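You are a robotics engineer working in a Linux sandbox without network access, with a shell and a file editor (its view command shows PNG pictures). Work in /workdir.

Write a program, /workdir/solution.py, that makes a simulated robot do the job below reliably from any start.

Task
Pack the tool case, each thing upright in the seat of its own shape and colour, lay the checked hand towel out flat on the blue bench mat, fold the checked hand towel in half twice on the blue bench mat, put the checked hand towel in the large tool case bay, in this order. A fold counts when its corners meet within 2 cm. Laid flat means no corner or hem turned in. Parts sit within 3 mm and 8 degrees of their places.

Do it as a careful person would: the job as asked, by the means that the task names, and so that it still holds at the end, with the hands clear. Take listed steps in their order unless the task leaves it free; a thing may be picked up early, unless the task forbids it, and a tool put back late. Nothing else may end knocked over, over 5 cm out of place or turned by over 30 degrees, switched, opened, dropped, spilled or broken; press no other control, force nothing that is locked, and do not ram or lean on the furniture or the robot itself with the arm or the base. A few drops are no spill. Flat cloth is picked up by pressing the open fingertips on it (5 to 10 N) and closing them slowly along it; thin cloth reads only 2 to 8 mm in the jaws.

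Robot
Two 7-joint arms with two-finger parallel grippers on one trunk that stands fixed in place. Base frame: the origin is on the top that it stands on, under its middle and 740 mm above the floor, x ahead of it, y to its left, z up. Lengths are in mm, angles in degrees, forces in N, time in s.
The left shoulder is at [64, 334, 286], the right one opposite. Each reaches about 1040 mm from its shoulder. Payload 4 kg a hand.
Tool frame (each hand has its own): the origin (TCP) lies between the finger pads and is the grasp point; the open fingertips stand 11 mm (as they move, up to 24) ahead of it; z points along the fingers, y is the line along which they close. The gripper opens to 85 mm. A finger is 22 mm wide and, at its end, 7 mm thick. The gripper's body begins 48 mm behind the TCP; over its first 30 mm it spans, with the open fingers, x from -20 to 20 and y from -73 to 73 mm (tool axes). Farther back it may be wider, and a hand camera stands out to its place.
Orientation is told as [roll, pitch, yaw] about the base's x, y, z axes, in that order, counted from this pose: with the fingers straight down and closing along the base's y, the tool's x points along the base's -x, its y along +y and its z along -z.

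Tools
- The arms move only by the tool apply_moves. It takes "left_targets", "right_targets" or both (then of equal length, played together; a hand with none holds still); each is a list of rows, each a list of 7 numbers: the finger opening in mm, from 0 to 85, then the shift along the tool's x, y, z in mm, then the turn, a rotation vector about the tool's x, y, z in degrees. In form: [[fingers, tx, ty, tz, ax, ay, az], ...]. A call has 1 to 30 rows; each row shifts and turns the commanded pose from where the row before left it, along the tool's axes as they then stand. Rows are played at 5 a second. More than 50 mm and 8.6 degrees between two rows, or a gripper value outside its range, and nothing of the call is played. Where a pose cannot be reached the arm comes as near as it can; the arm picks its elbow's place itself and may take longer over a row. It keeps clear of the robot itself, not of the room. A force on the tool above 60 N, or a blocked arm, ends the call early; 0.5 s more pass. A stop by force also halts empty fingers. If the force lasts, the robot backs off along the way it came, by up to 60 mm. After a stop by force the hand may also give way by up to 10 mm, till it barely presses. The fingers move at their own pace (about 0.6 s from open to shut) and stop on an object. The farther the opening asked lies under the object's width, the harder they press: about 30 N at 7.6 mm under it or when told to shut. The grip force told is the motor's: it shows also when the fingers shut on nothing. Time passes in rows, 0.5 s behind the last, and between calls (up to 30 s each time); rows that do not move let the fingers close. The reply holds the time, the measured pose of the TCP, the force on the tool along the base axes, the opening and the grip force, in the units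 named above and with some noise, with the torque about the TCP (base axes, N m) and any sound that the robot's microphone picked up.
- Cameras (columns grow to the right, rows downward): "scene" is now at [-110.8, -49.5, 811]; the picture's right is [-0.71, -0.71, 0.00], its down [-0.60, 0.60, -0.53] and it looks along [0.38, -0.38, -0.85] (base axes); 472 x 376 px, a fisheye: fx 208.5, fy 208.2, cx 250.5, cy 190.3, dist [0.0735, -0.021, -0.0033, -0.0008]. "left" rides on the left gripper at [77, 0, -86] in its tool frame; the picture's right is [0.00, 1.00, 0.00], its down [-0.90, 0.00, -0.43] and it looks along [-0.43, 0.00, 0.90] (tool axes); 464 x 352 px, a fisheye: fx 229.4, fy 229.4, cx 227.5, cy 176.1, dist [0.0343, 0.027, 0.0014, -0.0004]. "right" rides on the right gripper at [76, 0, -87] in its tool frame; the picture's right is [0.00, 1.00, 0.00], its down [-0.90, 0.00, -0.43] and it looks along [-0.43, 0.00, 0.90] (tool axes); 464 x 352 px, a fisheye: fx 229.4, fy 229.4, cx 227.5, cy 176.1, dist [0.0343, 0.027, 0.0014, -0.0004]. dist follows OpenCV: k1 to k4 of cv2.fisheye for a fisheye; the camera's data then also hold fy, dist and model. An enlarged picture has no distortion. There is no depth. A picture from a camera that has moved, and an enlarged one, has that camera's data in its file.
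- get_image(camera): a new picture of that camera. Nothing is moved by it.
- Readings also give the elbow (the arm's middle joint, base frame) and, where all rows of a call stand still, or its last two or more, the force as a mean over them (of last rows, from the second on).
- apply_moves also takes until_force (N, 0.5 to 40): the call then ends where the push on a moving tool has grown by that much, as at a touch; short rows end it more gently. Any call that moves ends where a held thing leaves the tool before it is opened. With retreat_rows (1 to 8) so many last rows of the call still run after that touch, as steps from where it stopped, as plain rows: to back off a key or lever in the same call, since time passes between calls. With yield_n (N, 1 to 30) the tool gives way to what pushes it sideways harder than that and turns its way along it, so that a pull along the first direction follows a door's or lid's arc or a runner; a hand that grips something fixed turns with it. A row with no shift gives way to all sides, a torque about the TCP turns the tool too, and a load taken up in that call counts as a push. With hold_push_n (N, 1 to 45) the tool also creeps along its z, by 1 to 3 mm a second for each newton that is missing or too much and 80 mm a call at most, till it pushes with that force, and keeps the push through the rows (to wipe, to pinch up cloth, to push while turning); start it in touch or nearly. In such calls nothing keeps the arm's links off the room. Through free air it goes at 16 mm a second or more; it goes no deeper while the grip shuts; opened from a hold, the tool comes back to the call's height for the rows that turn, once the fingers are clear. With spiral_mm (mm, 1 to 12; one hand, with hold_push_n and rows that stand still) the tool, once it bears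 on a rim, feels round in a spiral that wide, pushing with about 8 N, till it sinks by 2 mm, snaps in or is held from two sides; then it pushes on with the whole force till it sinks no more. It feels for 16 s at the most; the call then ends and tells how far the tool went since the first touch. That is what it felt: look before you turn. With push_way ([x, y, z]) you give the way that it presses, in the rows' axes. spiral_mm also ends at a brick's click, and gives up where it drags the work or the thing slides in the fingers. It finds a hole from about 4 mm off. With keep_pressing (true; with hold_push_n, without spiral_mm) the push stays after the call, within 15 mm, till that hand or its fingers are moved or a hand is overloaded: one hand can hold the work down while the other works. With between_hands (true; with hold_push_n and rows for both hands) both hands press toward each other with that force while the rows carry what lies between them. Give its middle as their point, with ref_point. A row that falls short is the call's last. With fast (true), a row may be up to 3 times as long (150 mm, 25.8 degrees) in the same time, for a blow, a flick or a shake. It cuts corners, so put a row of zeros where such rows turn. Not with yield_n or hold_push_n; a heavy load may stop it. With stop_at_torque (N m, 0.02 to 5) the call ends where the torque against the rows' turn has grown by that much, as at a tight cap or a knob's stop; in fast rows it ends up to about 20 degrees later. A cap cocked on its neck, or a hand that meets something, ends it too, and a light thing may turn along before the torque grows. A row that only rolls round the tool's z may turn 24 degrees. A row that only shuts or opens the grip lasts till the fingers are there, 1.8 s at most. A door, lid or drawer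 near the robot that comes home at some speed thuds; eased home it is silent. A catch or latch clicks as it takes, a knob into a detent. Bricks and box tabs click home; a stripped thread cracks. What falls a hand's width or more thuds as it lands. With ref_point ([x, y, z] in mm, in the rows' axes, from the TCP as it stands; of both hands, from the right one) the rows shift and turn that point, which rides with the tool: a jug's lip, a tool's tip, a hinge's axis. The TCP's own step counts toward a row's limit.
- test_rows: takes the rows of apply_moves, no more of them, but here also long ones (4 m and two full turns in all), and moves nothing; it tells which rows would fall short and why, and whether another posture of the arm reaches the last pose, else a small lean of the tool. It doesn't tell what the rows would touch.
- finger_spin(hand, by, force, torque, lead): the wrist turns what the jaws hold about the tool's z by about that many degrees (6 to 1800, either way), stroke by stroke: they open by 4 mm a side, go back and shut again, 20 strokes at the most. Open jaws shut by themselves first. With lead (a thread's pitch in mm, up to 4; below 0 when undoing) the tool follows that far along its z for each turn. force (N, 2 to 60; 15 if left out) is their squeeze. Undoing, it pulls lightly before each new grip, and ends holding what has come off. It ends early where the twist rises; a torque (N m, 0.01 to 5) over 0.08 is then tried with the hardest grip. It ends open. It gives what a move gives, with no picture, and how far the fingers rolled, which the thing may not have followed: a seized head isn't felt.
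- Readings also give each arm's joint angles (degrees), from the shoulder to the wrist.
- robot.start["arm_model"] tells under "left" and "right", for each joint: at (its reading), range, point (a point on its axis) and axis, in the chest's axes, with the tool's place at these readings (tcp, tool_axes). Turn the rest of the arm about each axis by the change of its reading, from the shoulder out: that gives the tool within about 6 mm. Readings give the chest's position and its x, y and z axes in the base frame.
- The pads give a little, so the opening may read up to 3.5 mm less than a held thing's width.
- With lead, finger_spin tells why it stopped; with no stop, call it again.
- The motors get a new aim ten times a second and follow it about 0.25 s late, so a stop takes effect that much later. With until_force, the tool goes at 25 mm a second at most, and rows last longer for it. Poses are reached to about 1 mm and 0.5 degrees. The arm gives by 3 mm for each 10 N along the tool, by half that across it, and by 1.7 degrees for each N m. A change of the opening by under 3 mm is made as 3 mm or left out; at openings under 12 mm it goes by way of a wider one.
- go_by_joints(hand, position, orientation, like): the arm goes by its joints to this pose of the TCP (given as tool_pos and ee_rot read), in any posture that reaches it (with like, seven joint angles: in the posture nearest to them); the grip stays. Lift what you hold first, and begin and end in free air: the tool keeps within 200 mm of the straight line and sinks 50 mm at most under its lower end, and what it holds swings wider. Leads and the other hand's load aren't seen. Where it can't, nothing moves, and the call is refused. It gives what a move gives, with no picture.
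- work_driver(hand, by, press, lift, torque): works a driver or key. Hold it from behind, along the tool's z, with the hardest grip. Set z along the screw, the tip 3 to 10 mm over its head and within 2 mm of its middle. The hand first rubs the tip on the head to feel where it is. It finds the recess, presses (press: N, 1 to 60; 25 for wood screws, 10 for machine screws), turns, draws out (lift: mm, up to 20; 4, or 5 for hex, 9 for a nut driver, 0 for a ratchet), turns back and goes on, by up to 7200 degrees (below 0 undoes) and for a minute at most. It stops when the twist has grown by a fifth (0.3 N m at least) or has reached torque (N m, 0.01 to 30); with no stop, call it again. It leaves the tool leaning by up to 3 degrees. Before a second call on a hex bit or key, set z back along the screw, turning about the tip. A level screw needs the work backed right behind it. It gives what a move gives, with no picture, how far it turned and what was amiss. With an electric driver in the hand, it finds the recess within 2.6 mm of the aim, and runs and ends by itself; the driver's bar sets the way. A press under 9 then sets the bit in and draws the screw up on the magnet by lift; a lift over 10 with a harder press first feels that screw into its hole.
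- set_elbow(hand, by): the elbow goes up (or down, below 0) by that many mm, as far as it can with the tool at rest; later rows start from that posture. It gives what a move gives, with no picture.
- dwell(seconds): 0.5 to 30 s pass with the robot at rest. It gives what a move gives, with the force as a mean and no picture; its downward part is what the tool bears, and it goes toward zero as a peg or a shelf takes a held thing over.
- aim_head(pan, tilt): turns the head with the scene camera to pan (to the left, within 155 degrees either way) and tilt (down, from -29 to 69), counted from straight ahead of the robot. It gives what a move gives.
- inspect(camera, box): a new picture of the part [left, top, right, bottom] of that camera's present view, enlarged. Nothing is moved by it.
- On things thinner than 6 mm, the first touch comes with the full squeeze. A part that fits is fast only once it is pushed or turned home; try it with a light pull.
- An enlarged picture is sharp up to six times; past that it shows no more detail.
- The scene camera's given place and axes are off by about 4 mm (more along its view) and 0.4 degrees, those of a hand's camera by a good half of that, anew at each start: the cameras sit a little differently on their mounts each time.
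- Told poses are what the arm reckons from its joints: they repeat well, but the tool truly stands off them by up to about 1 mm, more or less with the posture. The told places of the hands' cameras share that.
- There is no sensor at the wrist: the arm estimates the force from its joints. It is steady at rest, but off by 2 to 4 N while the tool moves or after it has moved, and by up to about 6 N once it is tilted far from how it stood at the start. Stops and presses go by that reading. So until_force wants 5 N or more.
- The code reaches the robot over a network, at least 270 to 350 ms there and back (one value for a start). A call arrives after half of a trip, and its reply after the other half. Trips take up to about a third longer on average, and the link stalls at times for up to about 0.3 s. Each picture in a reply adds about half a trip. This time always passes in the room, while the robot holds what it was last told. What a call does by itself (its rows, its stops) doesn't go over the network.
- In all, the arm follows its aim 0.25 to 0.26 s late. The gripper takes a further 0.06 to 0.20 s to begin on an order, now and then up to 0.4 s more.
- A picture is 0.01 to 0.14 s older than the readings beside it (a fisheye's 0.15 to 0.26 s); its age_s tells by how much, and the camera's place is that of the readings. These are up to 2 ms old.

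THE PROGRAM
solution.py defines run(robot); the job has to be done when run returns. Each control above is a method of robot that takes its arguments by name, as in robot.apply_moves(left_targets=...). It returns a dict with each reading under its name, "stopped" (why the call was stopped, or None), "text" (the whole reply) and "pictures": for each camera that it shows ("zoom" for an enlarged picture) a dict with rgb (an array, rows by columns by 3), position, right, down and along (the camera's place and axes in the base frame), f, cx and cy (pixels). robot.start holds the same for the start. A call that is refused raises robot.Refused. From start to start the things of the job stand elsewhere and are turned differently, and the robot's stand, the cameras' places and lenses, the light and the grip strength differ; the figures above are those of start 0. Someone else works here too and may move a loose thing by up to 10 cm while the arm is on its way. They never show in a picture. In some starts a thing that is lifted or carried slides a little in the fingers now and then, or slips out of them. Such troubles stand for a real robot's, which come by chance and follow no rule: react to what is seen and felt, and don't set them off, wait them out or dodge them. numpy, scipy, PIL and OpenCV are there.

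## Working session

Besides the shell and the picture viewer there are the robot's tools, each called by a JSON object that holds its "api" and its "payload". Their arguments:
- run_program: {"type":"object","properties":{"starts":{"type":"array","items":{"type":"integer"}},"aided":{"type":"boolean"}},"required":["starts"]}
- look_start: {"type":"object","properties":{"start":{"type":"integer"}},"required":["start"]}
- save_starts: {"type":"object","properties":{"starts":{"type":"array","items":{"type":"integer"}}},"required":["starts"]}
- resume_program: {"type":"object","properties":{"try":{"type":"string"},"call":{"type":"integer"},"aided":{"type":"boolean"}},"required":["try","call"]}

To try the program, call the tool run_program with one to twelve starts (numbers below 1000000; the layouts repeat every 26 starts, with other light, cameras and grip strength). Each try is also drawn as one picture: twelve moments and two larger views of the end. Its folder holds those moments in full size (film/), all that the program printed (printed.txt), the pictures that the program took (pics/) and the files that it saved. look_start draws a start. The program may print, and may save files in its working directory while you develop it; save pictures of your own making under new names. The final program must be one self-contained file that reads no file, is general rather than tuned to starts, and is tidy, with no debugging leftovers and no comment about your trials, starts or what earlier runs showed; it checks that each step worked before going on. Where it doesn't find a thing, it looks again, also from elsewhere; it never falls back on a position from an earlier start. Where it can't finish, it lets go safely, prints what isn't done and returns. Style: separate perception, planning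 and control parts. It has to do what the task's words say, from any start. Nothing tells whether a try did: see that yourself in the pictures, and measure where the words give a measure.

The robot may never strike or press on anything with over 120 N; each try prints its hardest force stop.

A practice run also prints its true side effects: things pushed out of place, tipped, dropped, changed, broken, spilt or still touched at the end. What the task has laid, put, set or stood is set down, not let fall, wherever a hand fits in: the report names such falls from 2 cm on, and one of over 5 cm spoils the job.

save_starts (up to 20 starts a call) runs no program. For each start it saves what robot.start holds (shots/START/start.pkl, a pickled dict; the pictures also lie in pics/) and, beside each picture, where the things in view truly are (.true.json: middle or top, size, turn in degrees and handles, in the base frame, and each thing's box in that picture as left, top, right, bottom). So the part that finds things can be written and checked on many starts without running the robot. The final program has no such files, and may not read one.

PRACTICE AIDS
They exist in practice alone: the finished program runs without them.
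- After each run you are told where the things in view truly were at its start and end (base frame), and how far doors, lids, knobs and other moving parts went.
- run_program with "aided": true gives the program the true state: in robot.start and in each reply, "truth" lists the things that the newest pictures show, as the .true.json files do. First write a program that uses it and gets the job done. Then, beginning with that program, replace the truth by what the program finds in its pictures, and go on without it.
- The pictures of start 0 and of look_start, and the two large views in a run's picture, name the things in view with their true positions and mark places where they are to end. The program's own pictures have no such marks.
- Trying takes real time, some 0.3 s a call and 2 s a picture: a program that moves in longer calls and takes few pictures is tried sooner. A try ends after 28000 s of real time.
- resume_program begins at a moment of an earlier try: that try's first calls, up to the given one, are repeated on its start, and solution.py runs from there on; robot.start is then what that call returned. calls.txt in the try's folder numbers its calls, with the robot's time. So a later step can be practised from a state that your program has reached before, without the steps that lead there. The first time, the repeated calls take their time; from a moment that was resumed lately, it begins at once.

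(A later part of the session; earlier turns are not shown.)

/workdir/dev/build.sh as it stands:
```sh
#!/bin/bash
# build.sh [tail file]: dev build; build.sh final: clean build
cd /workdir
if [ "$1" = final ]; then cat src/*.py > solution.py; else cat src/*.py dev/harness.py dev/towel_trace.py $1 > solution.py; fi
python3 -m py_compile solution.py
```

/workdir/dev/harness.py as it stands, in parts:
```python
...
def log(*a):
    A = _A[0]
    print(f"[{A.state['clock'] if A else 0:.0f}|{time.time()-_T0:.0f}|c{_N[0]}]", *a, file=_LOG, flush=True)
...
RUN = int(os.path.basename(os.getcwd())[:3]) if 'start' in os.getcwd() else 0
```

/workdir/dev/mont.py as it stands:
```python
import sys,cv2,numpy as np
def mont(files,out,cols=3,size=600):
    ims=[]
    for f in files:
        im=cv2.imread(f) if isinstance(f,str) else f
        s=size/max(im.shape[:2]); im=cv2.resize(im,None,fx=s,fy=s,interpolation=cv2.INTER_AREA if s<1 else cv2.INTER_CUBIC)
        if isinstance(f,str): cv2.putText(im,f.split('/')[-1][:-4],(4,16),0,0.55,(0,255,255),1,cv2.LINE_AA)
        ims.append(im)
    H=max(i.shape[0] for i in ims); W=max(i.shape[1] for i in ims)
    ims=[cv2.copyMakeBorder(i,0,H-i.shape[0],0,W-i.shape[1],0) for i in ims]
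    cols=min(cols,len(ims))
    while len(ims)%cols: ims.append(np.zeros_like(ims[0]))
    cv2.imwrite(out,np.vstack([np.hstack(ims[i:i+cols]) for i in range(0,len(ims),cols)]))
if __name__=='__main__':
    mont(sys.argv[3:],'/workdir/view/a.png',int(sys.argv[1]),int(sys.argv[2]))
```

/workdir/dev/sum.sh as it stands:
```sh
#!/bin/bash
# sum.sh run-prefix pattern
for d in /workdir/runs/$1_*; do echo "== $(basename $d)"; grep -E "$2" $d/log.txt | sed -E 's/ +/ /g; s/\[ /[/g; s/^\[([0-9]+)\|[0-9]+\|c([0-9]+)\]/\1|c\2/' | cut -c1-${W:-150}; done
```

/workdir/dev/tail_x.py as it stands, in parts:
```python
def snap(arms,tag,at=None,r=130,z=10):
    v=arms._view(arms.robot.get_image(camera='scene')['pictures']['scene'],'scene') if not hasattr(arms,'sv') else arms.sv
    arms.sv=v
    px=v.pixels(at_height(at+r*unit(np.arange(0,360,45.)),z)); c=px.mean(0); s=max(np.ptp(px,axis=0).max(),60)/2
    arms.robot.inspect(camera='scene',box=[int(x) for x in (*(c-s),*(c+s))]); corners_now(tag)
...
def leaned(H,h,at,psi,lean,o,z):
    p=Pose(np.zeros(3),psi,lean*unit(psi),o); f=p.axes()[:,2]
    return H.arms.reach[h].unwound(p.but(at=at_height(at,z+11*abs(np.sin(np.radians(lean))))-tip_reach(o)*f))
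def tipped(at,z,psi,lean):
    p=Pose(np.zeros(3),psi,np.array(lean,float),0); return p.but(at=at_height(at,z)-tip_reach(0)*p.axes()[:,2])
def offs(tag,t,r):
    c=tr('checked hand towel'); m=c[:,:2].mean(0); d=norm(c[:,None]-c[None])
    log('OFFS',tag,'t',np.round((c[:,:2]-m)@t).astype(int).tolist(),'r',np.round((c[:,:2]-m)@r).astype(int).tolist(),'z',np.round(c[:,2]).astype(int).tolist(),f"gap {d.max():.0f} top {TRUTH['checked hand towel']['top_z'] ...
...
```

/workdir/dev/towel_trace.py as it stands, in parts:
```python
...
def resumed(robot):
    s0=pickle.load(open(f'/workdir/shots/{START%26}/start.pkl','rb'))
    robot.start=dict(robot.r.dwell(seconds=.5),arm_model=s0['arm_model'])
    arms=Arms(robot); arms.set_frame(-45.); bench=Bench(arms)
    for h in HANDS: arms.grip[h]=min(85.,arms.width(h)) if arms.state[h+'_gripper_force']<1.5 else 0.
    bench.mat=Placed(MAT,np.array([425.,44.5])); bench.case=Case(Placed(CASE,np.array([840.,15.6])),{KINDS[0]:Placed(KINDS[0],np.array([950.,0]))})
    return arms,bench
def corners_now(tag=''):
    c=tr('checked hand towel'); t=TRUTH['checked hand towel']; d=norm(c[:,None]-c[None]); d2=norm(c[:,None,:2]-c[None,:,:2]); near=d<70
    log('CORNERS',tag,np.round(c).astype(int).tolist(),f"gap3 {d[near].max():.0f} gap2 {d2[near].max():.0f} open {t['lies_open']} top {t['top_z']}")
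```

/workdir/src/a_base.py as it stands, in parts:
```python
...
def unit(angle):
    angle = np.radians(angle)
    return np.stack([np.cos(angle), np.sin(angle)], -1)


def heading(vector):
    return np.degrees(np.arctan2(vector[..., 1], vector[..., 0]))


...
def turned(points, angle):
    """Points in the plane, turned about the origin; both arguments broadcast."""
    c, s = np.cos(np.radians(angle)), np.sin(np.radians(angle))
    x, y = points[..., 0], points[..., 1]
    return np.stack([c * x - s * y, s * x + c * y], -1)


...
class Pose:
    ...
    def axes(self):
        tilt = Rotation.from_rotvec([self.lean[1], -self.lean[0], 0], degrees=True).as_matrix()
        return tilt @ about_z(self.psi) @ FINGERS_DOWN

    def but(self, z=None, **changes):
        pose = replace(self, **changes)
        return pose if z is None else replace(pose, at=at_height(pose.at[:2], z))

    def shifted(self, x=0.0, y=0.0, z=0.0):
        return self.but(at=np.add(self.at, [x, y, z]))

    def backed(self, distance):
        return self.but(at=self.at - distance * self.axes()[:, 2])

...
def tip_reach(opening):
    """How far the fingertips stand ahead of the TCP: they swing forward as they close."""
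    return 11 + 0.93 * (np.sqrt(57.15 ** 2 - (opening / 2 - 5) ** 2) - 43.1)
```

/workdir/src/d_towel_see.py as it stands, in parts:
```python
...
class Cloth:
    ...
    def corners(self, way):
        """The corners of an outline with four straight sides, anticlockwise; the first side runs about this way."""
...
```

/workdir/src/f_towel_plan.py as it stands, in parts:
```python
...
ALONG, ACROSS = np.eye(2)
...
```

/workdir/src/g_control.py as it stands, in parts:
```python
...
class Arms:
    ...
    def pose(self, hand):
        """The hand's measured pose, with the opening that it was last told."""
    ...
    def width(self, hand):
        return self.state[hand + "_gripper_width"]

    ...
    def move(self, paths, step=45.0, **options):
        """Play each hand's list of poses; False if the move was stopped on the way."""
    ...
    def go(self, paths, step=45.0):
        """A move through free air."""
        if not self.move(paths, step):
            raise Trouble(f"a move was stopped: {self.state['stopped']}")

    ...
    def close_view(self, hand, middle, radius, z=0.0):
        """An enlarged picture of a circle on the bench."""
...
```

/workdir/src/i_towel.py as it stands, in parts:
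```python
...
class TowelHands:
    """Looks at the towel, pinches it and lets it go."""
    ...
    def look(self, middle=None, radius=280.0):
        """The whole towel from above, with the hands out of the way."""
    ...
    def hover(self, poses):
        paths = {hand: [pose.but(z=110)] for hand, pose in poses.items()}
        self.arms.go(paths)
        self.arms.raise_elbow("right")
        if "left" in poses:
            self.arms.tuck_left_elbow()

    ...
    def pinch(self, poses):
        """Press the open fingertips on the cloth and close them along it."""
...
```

View /workdir/view/a.png

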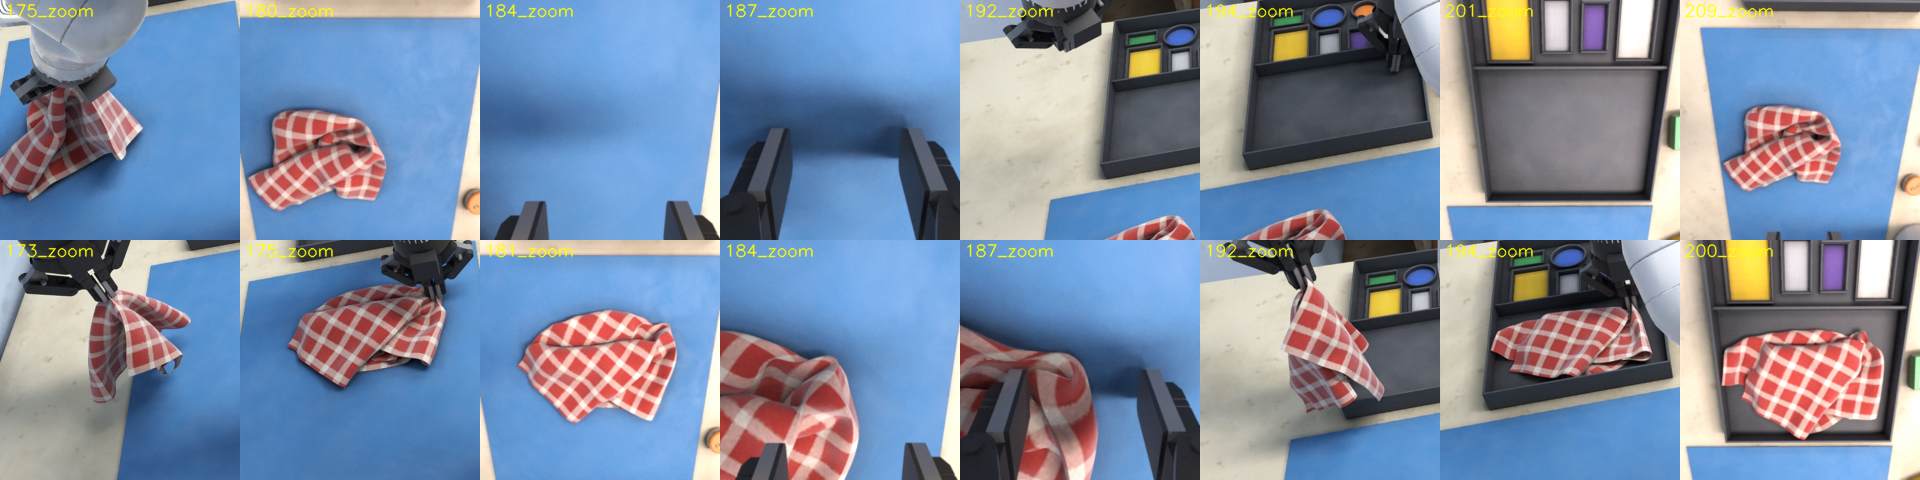

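```bash
cd /workdir && cat >> dev/xfold.py <<'EOF'
def straightlay(H,C,psi,t,floor,back,extra,tag,hang=180,low=8,jog=0):
    arms=H.arms; h='right'; R=arms.pose(h); r=turned(t,90); tip=R.at+tip_reach(0)*R.axes()[:,2]; Z=np.zeros(2)
    S=C+(hang+extra)*t
    arms.go({h:[tipped(tip[:2],hang+(60 if jog else 25),R.psi,Z),tipped(S-jog*t,floor+hang+(58 if jog else 22),psi,Z),tipped(S-jog*t,floor+hang+12,psi,Z)]},20.); snap(arms,tag+' up',S,130,110); offs(tag+' up',t,r)
    path=([tipped(S+jog*t,floor+hang+12,psi,Z),tipped(S+jog*t,floor+hang,psi,Z),tipped(S-10*t,floor+hang-22,psi,Z)] if jog else [tipped(S,floor+hang+5,psi,Z)])+[tipped(C+(80+extra)*t,floor+80+low,psi,Z),tipped(C+(extra+10)*t,floor+low+14,psi,back*t),tipped(C,floor+low,psi,back*t)]
    arms.go({h:path},15.); snap(arms,tag+' down',C+90*t,130); offs(tag+' down',t,r)
    p=arms.pose(h).but(grip=24); arms.move({h:[p,p,p.backed(60)]},15.)
    c=H.look(C+90*t,130); offs(tag,t,r); return c
EOF
cat > dev/x1.py <<'EOF'
def dev(robot):
    arms,bench=resumed(robot); H=TowelHands(bench); k=RUN%2; h='right'
    c=H.look(np.array([425.,120]),210); q=c.corners(ALONG); log(q); a,b=(q[0]+q[1])/2,(q[2]+q[3])/2; w=unit(heading(b-a)); ps=heading(w)+180
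    R=leaned(H,h,a+12*w,ps,0,40,8); H.hover({h:R}); H.pinch({h:R}); log('PINCHED',arms.width(h)); R=arms.pose(h)
    arms.go({h:[R.shifted(z=55),R.shifted(z=28)]},12.); p=arms.pose(h).but(grip=30); arms.move({h:[p,p,p.shifted(z=50)]},15.)
    m=a+(62,80)[k]*w; G=leaned(H,h,m,ps,0,50,11); arms.go({h:[G.shifted(z=70)]}); arms.close_view(h,m,80,20); corners_now('ridge')
    arms.go({h:[G]},12.); arms.go({h:[G.but(grip=0)]*2}); log('PINCHED',arms.width(h)); arms.close_view(h,m,80,20); corners_now('clamped')
    C=np.array([540.,-70]); c=straightlay(H,C,180,ACROSS,3,20*k,60,'fold2')
    R=leaned(H,h,C,180,0,44,11); H.hover({h:R})
    arms.go({h:[R]},10.); arms.close_view(h,C,60); arms.go({h:[R.but(grip=0)]*2}); log('PINCHED',arms.width(h))
    c=straightlay(H,np.array([765.,-50]),180,ACROSS,5,20*k,0,'bay',jog=25)
EOF
cat dev/xfold.py dev/x1.py > dev/tail_x.py; dev/build.sh dev/tail_x.py
```

```text
(no output)
```

{"api": "resume_program", "payload": {"try": "034_start2", "call": 125, "aided": true}}

```text
start 2: the program ran to its end; ended at 282 s after 46 calls; force stops 0; side effects: none; picture: runs/043_start2/film.png
truly, at the start (base frame, mm): solder reel middle [227.0, -470.0, 15.0], turned -146.0 degrees; signal finder middle [272.0, -550.0, 17.0], turned 72.0 degrees; flux tin middle [182.0, -400.0, 11.0], turned -103.0 degrees; aerial splitter middle [335.0, -629.0, 14.0], turned -76.0 degrees; fuse carton middle [445.0, -650.0, 12.0], turned -127.0 degrees; tape roll middle [431.0, -732.0, 10.0], turned -99.0 degrees; meter battery middle [526.0, -777.0, 9.0], turned -133.0 degrees; power adaptor middle [566.0, -833.0, 23.0], turned -47.0 degrees; checked hand towel middle [669.0, -272.0, 19.0], its own corners [[649.0, -323.0, 1.0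], [561.0, -227.0, 2.0], [594.0, -211.0, 1.0], [771.0, -286.0, 1.0]], 21% lying open; blue bench mat top [332.0, -269.0, 3.0], turned -45.0 degrees; large tool case bay top [552.0, -530.0, 5.0], turned -45.0 degrees
truly, at the end (base frame, mm): solder reel middle [227.0, -470.0, 15.0], turned -146.0 degrees; signal finder middle [272.0, -550.0, 17.0], turned 72.0 degrees; flux tin middle [182.0, -400.0, 11.0], turned -103.0 degrees; aerial splitter middle [335.0, -629.0, 14.0], turned -76.0 degrees; fuse carton middle [445.0, -650.0, 12.0], turned -127.0 degrees; tape roll middle [431.0, -732.0, 10.0], turned -99.0 degrees; meter battery middle [526.0, -777.0, 9.0], turned -133.0 degrees; power adaptor middle [566.0, -833.0, 23.0], turned -47.0 degrees; checked hand towel middle [549.0, -519.0, 16.0], its own corners [[675.0, -506.0, 6.0], [655.0, -534.0, 13.0], [652.0, -495.0, 14.0], [640.0, -505.0, 16.0]], 25% lying open; blue bench mat top [332.0, -269.0, 3.0], turned -45.0 degrees; large tool case bay top [552.0, -530.0, 5.0], turned -45.0 degrees; tool case middle [605.0, -583.0, 18.0], turned -45.0 degrees
```

{"api": "resume_program", "payload": {"try": "034_start2", "call": 125, "aided": true}}

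```text
start 2: the program ran to its end; ended at 280 s after 44 calls; force stops 0; side effects: none; picture: runs/044_start2/film.png
truly, at the start (base frame, mm): solder reel middle [227.0, -470.0, 15.0], turned -146.0 degrees; signal finder middle [272.0, -550.0, 17.0], turned 72.0 degrees; flux tin middle [182.0, -400.0, 11.0], turned -103.0 degrees; aerial splitter middle [335.0, -629.0, 14.0], turned -76.0 degrees; fuse carton middle [445.0, -650.0, 12.0], turned -127.0 degrees; tape roll middle [431.0, -732.0, 10.0], turned -99.0 degrees; meter battery middle [526.0, -777.0, 9.0], turned -133.0 degrees; power adaptor middle [566.0, -833.0, 23.0], turned -47.0 degrees; checked hand towel middle [669.0, -272.0, 19.0], its own corners [[649.0, -323.0, 1.0], [561.0, -227.0, 2.0], [594.0, -211.0, 1.0], [771.0, -286.0, 1.0]], 21% lying open; blue bench mat top [332.0, -269.0, 3.0], turned -45.0 degrees; large tool case bay top [552.0, -530.0, 5.0], turned -45.0 degrees
truly, at the end (base frame, mm): solder reel middle [227.0, -470.0, 15.0], turned -146.0 degrees; signal finder middle [272.0, -550.0, 17.0], turned 72.0 degrees; flux tin middle [182.0, -400.0, 11.0], turned -103.0 degrees; aerial splitter middle [335.0, -629.0, 14.0], turned -76.0 degrees; fuse carton middle [445.0, -650.0, 12.0], turned -127.0 degrees; tape roll middle [431.0, -732.0, 10.0], turned -99.0 degrees; meter battery middle [526.0, -777.0, 9.0], turned -133.0 degrees; power adaptor middle [566.0, -833.0, 23.0], turned -47.0 degrees; checked hand towel middle [567.0, -487.0, 21.0], its own corners [[662.0, -486.0, 6.0], [538.0, -416.0, 7.0], [637.0, -416.0, 1.0], [658.0, -468.0, 6.0]], 27% lying open; blue bench mat top [332.0, -269.0, 3.0], turned -45.0 degrees; large tool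 case bay top [552.0, -530.0, 5.0], turned -45.0 degrees; tool case middle [605.0, -583.0, 18.0], turned -45.0 degrees
```

```bash
cd /workdir; for r in 043 044; do W=170 dev/sum.sh $r "OFFS|Error|Trouble|PINCHED|CORNERS (ri|cl)"; done; python3 dev/mont.py 6 310 $(ls runs/043*/pics/*zoom.png | tail -9) $(ls runs/044*/pics/*zoom.png | tail -9)
```

```text
== 043_start2
218|c10 PINCHED 7.2
225|c15 CORNERS ridge [[602, 177, 11], [606, 179, 4], [250, 165, 11], [259, 153, 6]] gap3 16 gap2 15 open 0.46 top 46.0
229|c17 PINCHED 3.5
231|c19 CORNERS clamped [[591, 182, 9], [595, 185, 4], [259, 170, 10], [273, 157, 6]] gap3 19 gap2 19 open 0.43 top 49.0
237|c22 OFFS fold2 up t [-9, -4, 8, 5] r [-14, -19, 20, 13] z [41, 36, 13, 34] gap 46 top 227.0 [585. 171.]
243|c24 OFFS fold2 down t [-25, -12, 24, 13] r [-10, -12, 16, 5] z [4, 8, 11, 4] gap 56 top 42.0 [597. 69.]
251|c30 OFFS fold2 t [-27, -12, 24, 14] r [-10, -12, 16, 5] z [4, 8, 11, 4] gap 57 top 27.0 [597. 69.]
262|c36 PINCHED 5.2
269|c38 OFFS bay up t [-5, -5, 8, 2] r [-6, -18, 14, 10] z [19, 42, 38, 59] gap 44 top 217.0 [829. 124.]
275|c40 OFFS bay down t [18, -18, 9, -9] r [-11, -17, 13, 15] z [6, 13, 14, 16] gap 40 top 41.0 [824. 102.]
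282|c45 OFFS bay t [17, -17, 8, -7] r [-11, -17, 13, 14] z [6, 13, 14, 16] gap 39 top 39.0 [824. 103.]
== 044_start2
218|c10 PINCHED 2.0
226|c15 CORNERS ridge [[602, 175, 10], [607, 178, 4], [248, 162, 12], [257, 150, 6]] gap3 16 gap2 15 open 0.47 top 44.0
230|c17 PINCHED 2.8
231|c19 CORNERS clamped [[590, 180, 10], [600, 178, 4], [248, 162, 10], [267, 153, 7]] gap3 21 gap2 21 open 0.44 top 44.0
237|c22 OFFS fold2 up t [-16, -10, 22, 4] r [-22, -10, 27, 5] z [26, 11, 10, 20] gap 65 top 224.0 [566. 175.]
244|c24 OFFS fold2 down t [-28, 1, 30, -4] r [-12, 1, 18, -7] z [4, 9, 14, 4] gap 66 top 48.0 [579. 104.]
251|c29 OFFS fold2 t [-27, 2, 30, -5] r [-12, 1, 18, -8] z [4, 9, 14, 4] gap 66 top 40.0 [579. 104.]
260|c34 PINCHED 2.0
267|c36 OFFS bay up t [-1, -42, 49, -5] r [-68, 57, 66, -54] z [9, 4, 1, 8] gap 143 top 212.0 [728. 118.]
273|c38 OFFS bay down t [-1, -39, 31, 9] r [-55, 83, 12, -40] z [6, 7, 1, 6] gap 142 top 60.0 [756. 125.]
280|c43 OFFS bay t [-1, -39, 31, 9] r [-55, 82, 12, -39] z [6, 7, 1, 6] gap 142 top 60.0 [757. 125.]
```

View /workdir/view/a.png

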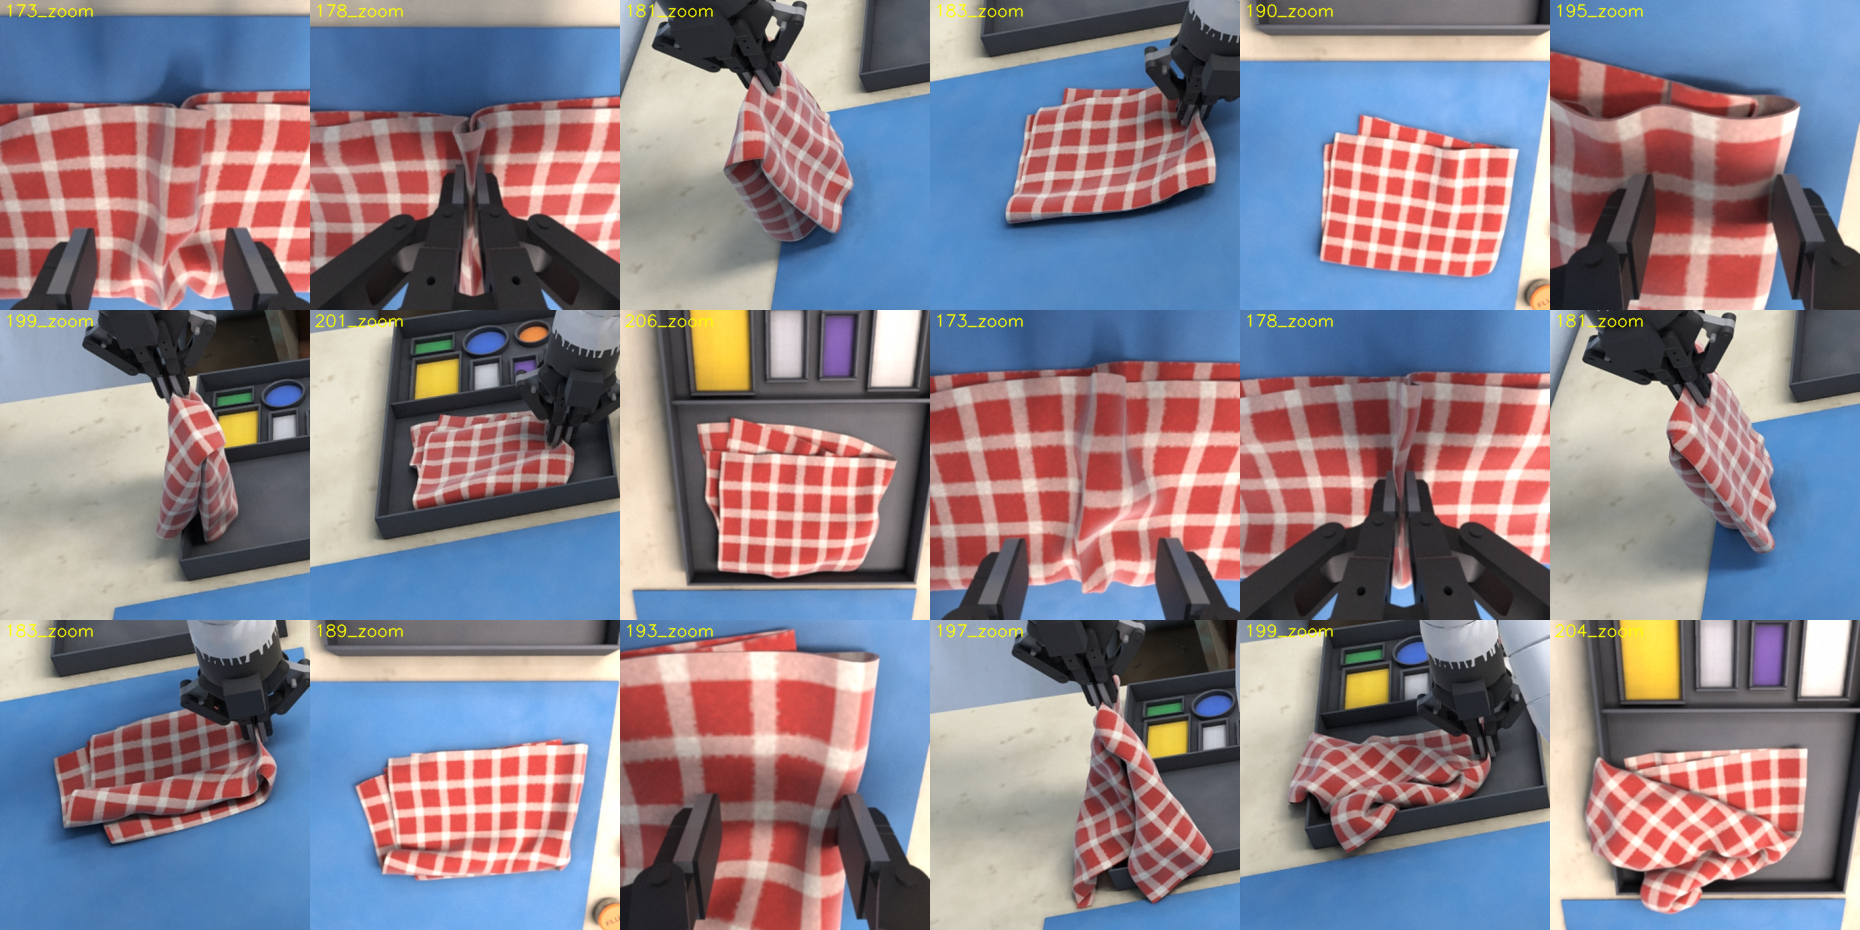

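```bash
cd /workdir && ls && wc -l src/*.py dev/*.py && cat src/a_base.py && cat src/f_towel_plan.py
```

```text
__pycache__
dev
pics
runs
shots
solution.py
src
start0
view
   176 src/a_base.py
   192 src/b_see.py
   240 src/c_things.py
   131 src/d_towel_see.py
   176 src/e_plan.py
    69 src/f_towel_plan.py
   151 src/g_control.py
   307 src/h_pack.py
   161 src/i_towel.py
     6 dev/ed.py
    99 dev/harness.py
    16 dev/lib.py
    15 dev/mont.py
     8 dev/oview.py
    12 dev/sheet.py
    10 dev/t1.py
    10 dev/t10.py
    24 dev/t2.py
    15 dev/t3.py
     5 dev/t4.py
     5 dev/t5.py
    20 dev/t6.py
    17 dev/t7.py
    13 dev/t8.py
    16 dev/t9.py
    19 dev/tail_flat.py
     4 dev/tail_pack.py
   103 dev/tail_x.py
    14 dev/towel_trace.py
    16 dev/tv.py
    20 dev/tw.py
    28 dev/util.py
    11 dev/x1.py
    92 dev/xfold.py
   101 dev/xlib.py
  2302 total
"""Pack the tool case, then spread, fold and stow the checked hand towel.

All work is done in a bench frame that is found from the blue mat: it shares the
base frame's origin and z, and its first axis runs along the mat toward the case.
Lengths are in mm, angles in degrees, forces in N.
"""
from contextlib import suppress
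from dataclasses import dataclass, replace
from functools import cached_property, lru_cache
from itertools import permutations

import cv2
import numpy as np
from scipy.ndimage import gaussian_filter1d, minimum_filter1d
from scipy.optimize import least_squares
from scipy.spatial.transform import Rotation


# =============================================================================
# The things of the job, and plain geometry
# =============================================================================

@dataclass(frozen=True)
class Kind:
    """A part: its footprint, its heights and how it and its seat look."""
    name: str
    length: float
    width: float
    body: float          # height of the body that the fingers can hold
    height: float        # height with knob, posts or prongs
    coloured_from: float  # the part shows its own colour from this height up
    hue: float = None    # None for white and grey things
    spread: float = 13   # how far the hue strays with the light
    round: bool = False
    posts: bool = False  # gold posts on top


KINDS = (
    Kind("meter battery", 46, 26, 17, 17, 0, hue=268, spread=24),
    Kind("tape roll", 50, 50, 19, 19, 0, hue=230, round=True),
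    Kind("flux tin", 38, 38, 22, 22, 16, hue=30, spread=14, round=True),
    Kind("fuse carton", 46, 26, 24, 24, 0, hue=128, spread=36),
    Kind("aerial splitter", 52, 30, 18, 28, 17, posts=True),
    Kind("solder reel", 28, 28, 30, 30, 28, hue=359, spread=16, round=True),
    Kind("signal finder", 82, 52, 28, 34, 0, hue=53, spread=15),
    Kind("power adaptor", 68, 40, 30, 46, 29),
)

MAT = Kind("bench mat", 456, 336, 3, 3, 0, hue=209)
CASE = Kind("tool case", 330, 250, 36, 36, 0)
CASE_FLOOR, CASE_WALL, BAY_LENGTH = 5.0, 5.0, 172.0
RIM_TOP, RIM_PLAY = 15.0, 1.5


def unit(angle):
    angle = np.radians(angle)
    return np.stack([np.cos(angle), np.sin(angle)], -1)


def heading(vector):
    return np.degrees(np.arctan2(vector[..., 1], vector[..., 0]))


def wrap(angle, period=360.0):
    return (angle + period / 2) % period - period / 2


def turned(points, angle):
    """Points in the plane, turned about the origin; both arguments broadcast."""
    c, s = np.cos(np.radians(angle)), np.sin(np.radians(angle))
    x, y = points[..., 0], points[..., 1]
    return np.stack([c * x - s * y, s * x + c * y], -1)


def norm(vectors):
    return np.linalg.norm(vectors, axis=-1)


def at_height(points, z):
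    points = np.asarray(points, float)
    return np.concatenate([points, np.broadcast_to(z, points.shape[:-1])[..., None]], -1)


def about_z(angle):
    return Rotation.from_euler("z", angle, degrees=True).as_matrix()


@dataclass(eq=False)
class Placed:
    """Where a part or its seat is: middle, direction of its length, height of its foot."""
    kind: Kind
    at: np.ndarray
    yaw: float = 0.0
    foot: float = 0.0
    score: float = 0.0

    def outward(self, points):
        """From the thing's own axes to the bench's."""
        return self.at + turned(np.asarray(points, float), self.yaw)

    def inward(self, points):
        return turned(points - self.at, -self.yaw)

    def beyond(self, points):
        """How far points in the plane lie outside the footprint; below 0 inside."""
        local = self.inward(points)
        if self.kind.round:
            return norm(local) - self.kind.length / 2
        over = np.abs(local) - np.array([self.kind.length, self.kind.width]) / 2
        return norm(np.maximum(over, 0)) + np.minimum(over.max(-1), 0)


def outline(kind, count=64):
    """Points round a part's footprint, with their outward normals."""
    if kind.round:
        normals = unit(np.arange(count) * 360.0 / count)
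        return normals * kind.length / 2, normals
    half = np.array([kind.length, kind.width]) / 2
    points, normals = [], []
    for axis in (0, 1):
        share = half[1 - axis] / half.sum()
        along = np.linspace(-1, 1, max(4, round(count * share / 2))) * (half[1 - axis] - 3)
        for sign in (-1, 1):
            normal = np.eye(2)[axis] * sign
            points.append(normal * half + np.outer(along, np.eye(2)[1 - axis]))
            normals.append(np.tile(normal, (len(along), 1)))
    return np.vstack(points), np.vstack(normals)


@dataclass(frozen=True, eq=False)
class Pose:
    """A hand's pose and opening.

    psi is the way that the hand's camera looks; it is not wrapped, so it also tells how
    far the wrist is wound. lean is the way and the angle of the fingers off straight down.
    """
    at: np.ndarray
    psi: float
    lean: np.ndarray = (0.0, 0.0)
    grip: float = 85.0

    @staticmethod
    def of(vector):
        return Pose(vector[:3], vector[3], vector[4:6], vector[6])

    def vector(self):
        return np.array([*self.at, self.psi, *self.lean, self.grip], float)

    def axes(self):
        tilt = Rotation.from_rotvec([self.lean[1], -self.lean[0], 0], degrees=True).as_matrix()
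        return tilt @ about_z(self.psi) @ FINGERS_DOWN

    def but(self, z=None, **changes):
        pose = replace(self, **changes)
        return pose if z is None else replace(pose, at=at_height(pose.at[:2], z))

    def shifted(self, x=0.0, y=0.0, z=0.0):
        return self.but(at=np.add(self.at, [x, y, z]))

    def backed(self, distance):
        return self.but(at=self.at - distance * self.axes()[:, 2])

    def carried(self, source, target, turn):
        """The pose that takes what is held from one foot point to another, upright."""
        return self.but(at=target + about_z(turn) @ (self.at - source), psi=self.psi + turn,
                        lean=turned(np.asarray(self.lean, float), turn))


HANDS = ("left", "right")
FINGERS_DOWN = np.diag([-1.0, 1.0, -1.0])
HAND_CAMERA = np.array([75.7, 0.0, -86.2])


def tip_reach(opening):
    """How far the fingertips stand ahead of the TCP: they swing forward as they close."""
    return 11 + 0.93 * (np.sqrt(57.15 ** 2 - (opening / 2 - 5) ** 2) - 43.1)


# =============================================================================
# Planning: where to pinch the towel, and how to lay it
# =============================================================================

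PINCH_OPENING, PINCH_DEPTH = 40.0, 15.5
ALONG, ACROSS = np.eye(2)


@dataclass(eq=False)
class Pinch:
    """A place to gather the cloth, the way that the gathered ridge runs, and the tip that it goes by."""
    at: np.ndarray
    ridge: float
    tip: Tip = None
    opening: float = PINCH_OPENING


@dataclass(eq=False)
class Hold:
    """One or two pinches to hang the towel from; body is the way in which it lies from them."""
    name: str
    pinches: list
    body: np.ndarray
    drop: float
    worth: float


def corner_pinch(cloth, tip):
    """A pinch beside a corner, or across it where it is folded to a narrow point."""
    if tip.angle < 62:
        return Pinch(tip.at + 25 * tip.inward, heading(tip.inward), tip)
    along = tip.sides[np.argmax(tip.hems)]
    return hem_pinch(cloth, tip, along, turned(along, 90) * np.sign(tip.inward @ turned(along, 90)), 20)


def hem_pinch(cloth, tip, along, body, inset):
    """A pinch on a hem, this far from a tip, with the outer finger just off the cloth."""
    depths = np.arange(-25.0, 30.0)
    line = tip.at + inset * along + np.outer(depths, body)
    on = cloth.covers(line)
    return Pinch(line[np.argmax(on) if on.any() else 25] + PINCH_DEPTH * body, heading(along), tip)


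def holds(cloth):
    """The ways to pick the towel up that should open it further, the most promising first."""
    found = []
    for a, b in permutations(cloth.tips, 2):
        gap, way = norm(b.at - a.at), unit(heading(b.at - a.at))
        side = np.argmax(a.sides @ way)
        body = turned(way, 90) * np.sign(a.sides[1 - side] @ turned(way, 90))
        if -35 < gap - TOWEL_LENGTH < 18 and a.sides[side] @ way > 0.93 and a.sure >= b.sure:
            hem = cloth.hem_between(a.at, b.at, body)
            if a.sure * hem > 0.15:
                pinches = [hem_pinch(cloth, a, way, body, 20), hem_pinch(cloth, b, -way, body, 20)]
                found.append(Hold("long hem", pinches, body, TOWEL_WIDTH, 1.5 + a.sure + hem + b.sure))
        if gap > TOWEL_LENGTH + 22 and way[0] > 0:
            worth = 1.5 + ramp(gap, TOWEL_LENGTH, TOWEL_DIAGONAL) + (a.sure + b.sure) / 4
            found.append(Hold("diagonal", [corner_pinch(cloth, a), corner_pinch(cloth, b)], turned(way, -90), 230.0, worth))
    for tip in cloth.tips:
        worth = tip.sure + norm(tip.at - cloth.middle) / 500 + 0.2 * ramp(tip.angle, 120, 70)
        found.append(Hold("corner", [corner_pinch(cloth, tip)], tip.inward, TOWEL_DIAGONAL - 20, worth))
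    return sorted(found, key=lambda hold: -hold.worth)


def laying(end, trailing, drop, steps=4):
    """Poses that let hanging cloth down along a slope, so that it trails flat behind the hand."""
    return [end.shifted(*(trailing * share * (drop + 20)), share * drop) for share in np.linspace(1, 0, steps + 1)]
```

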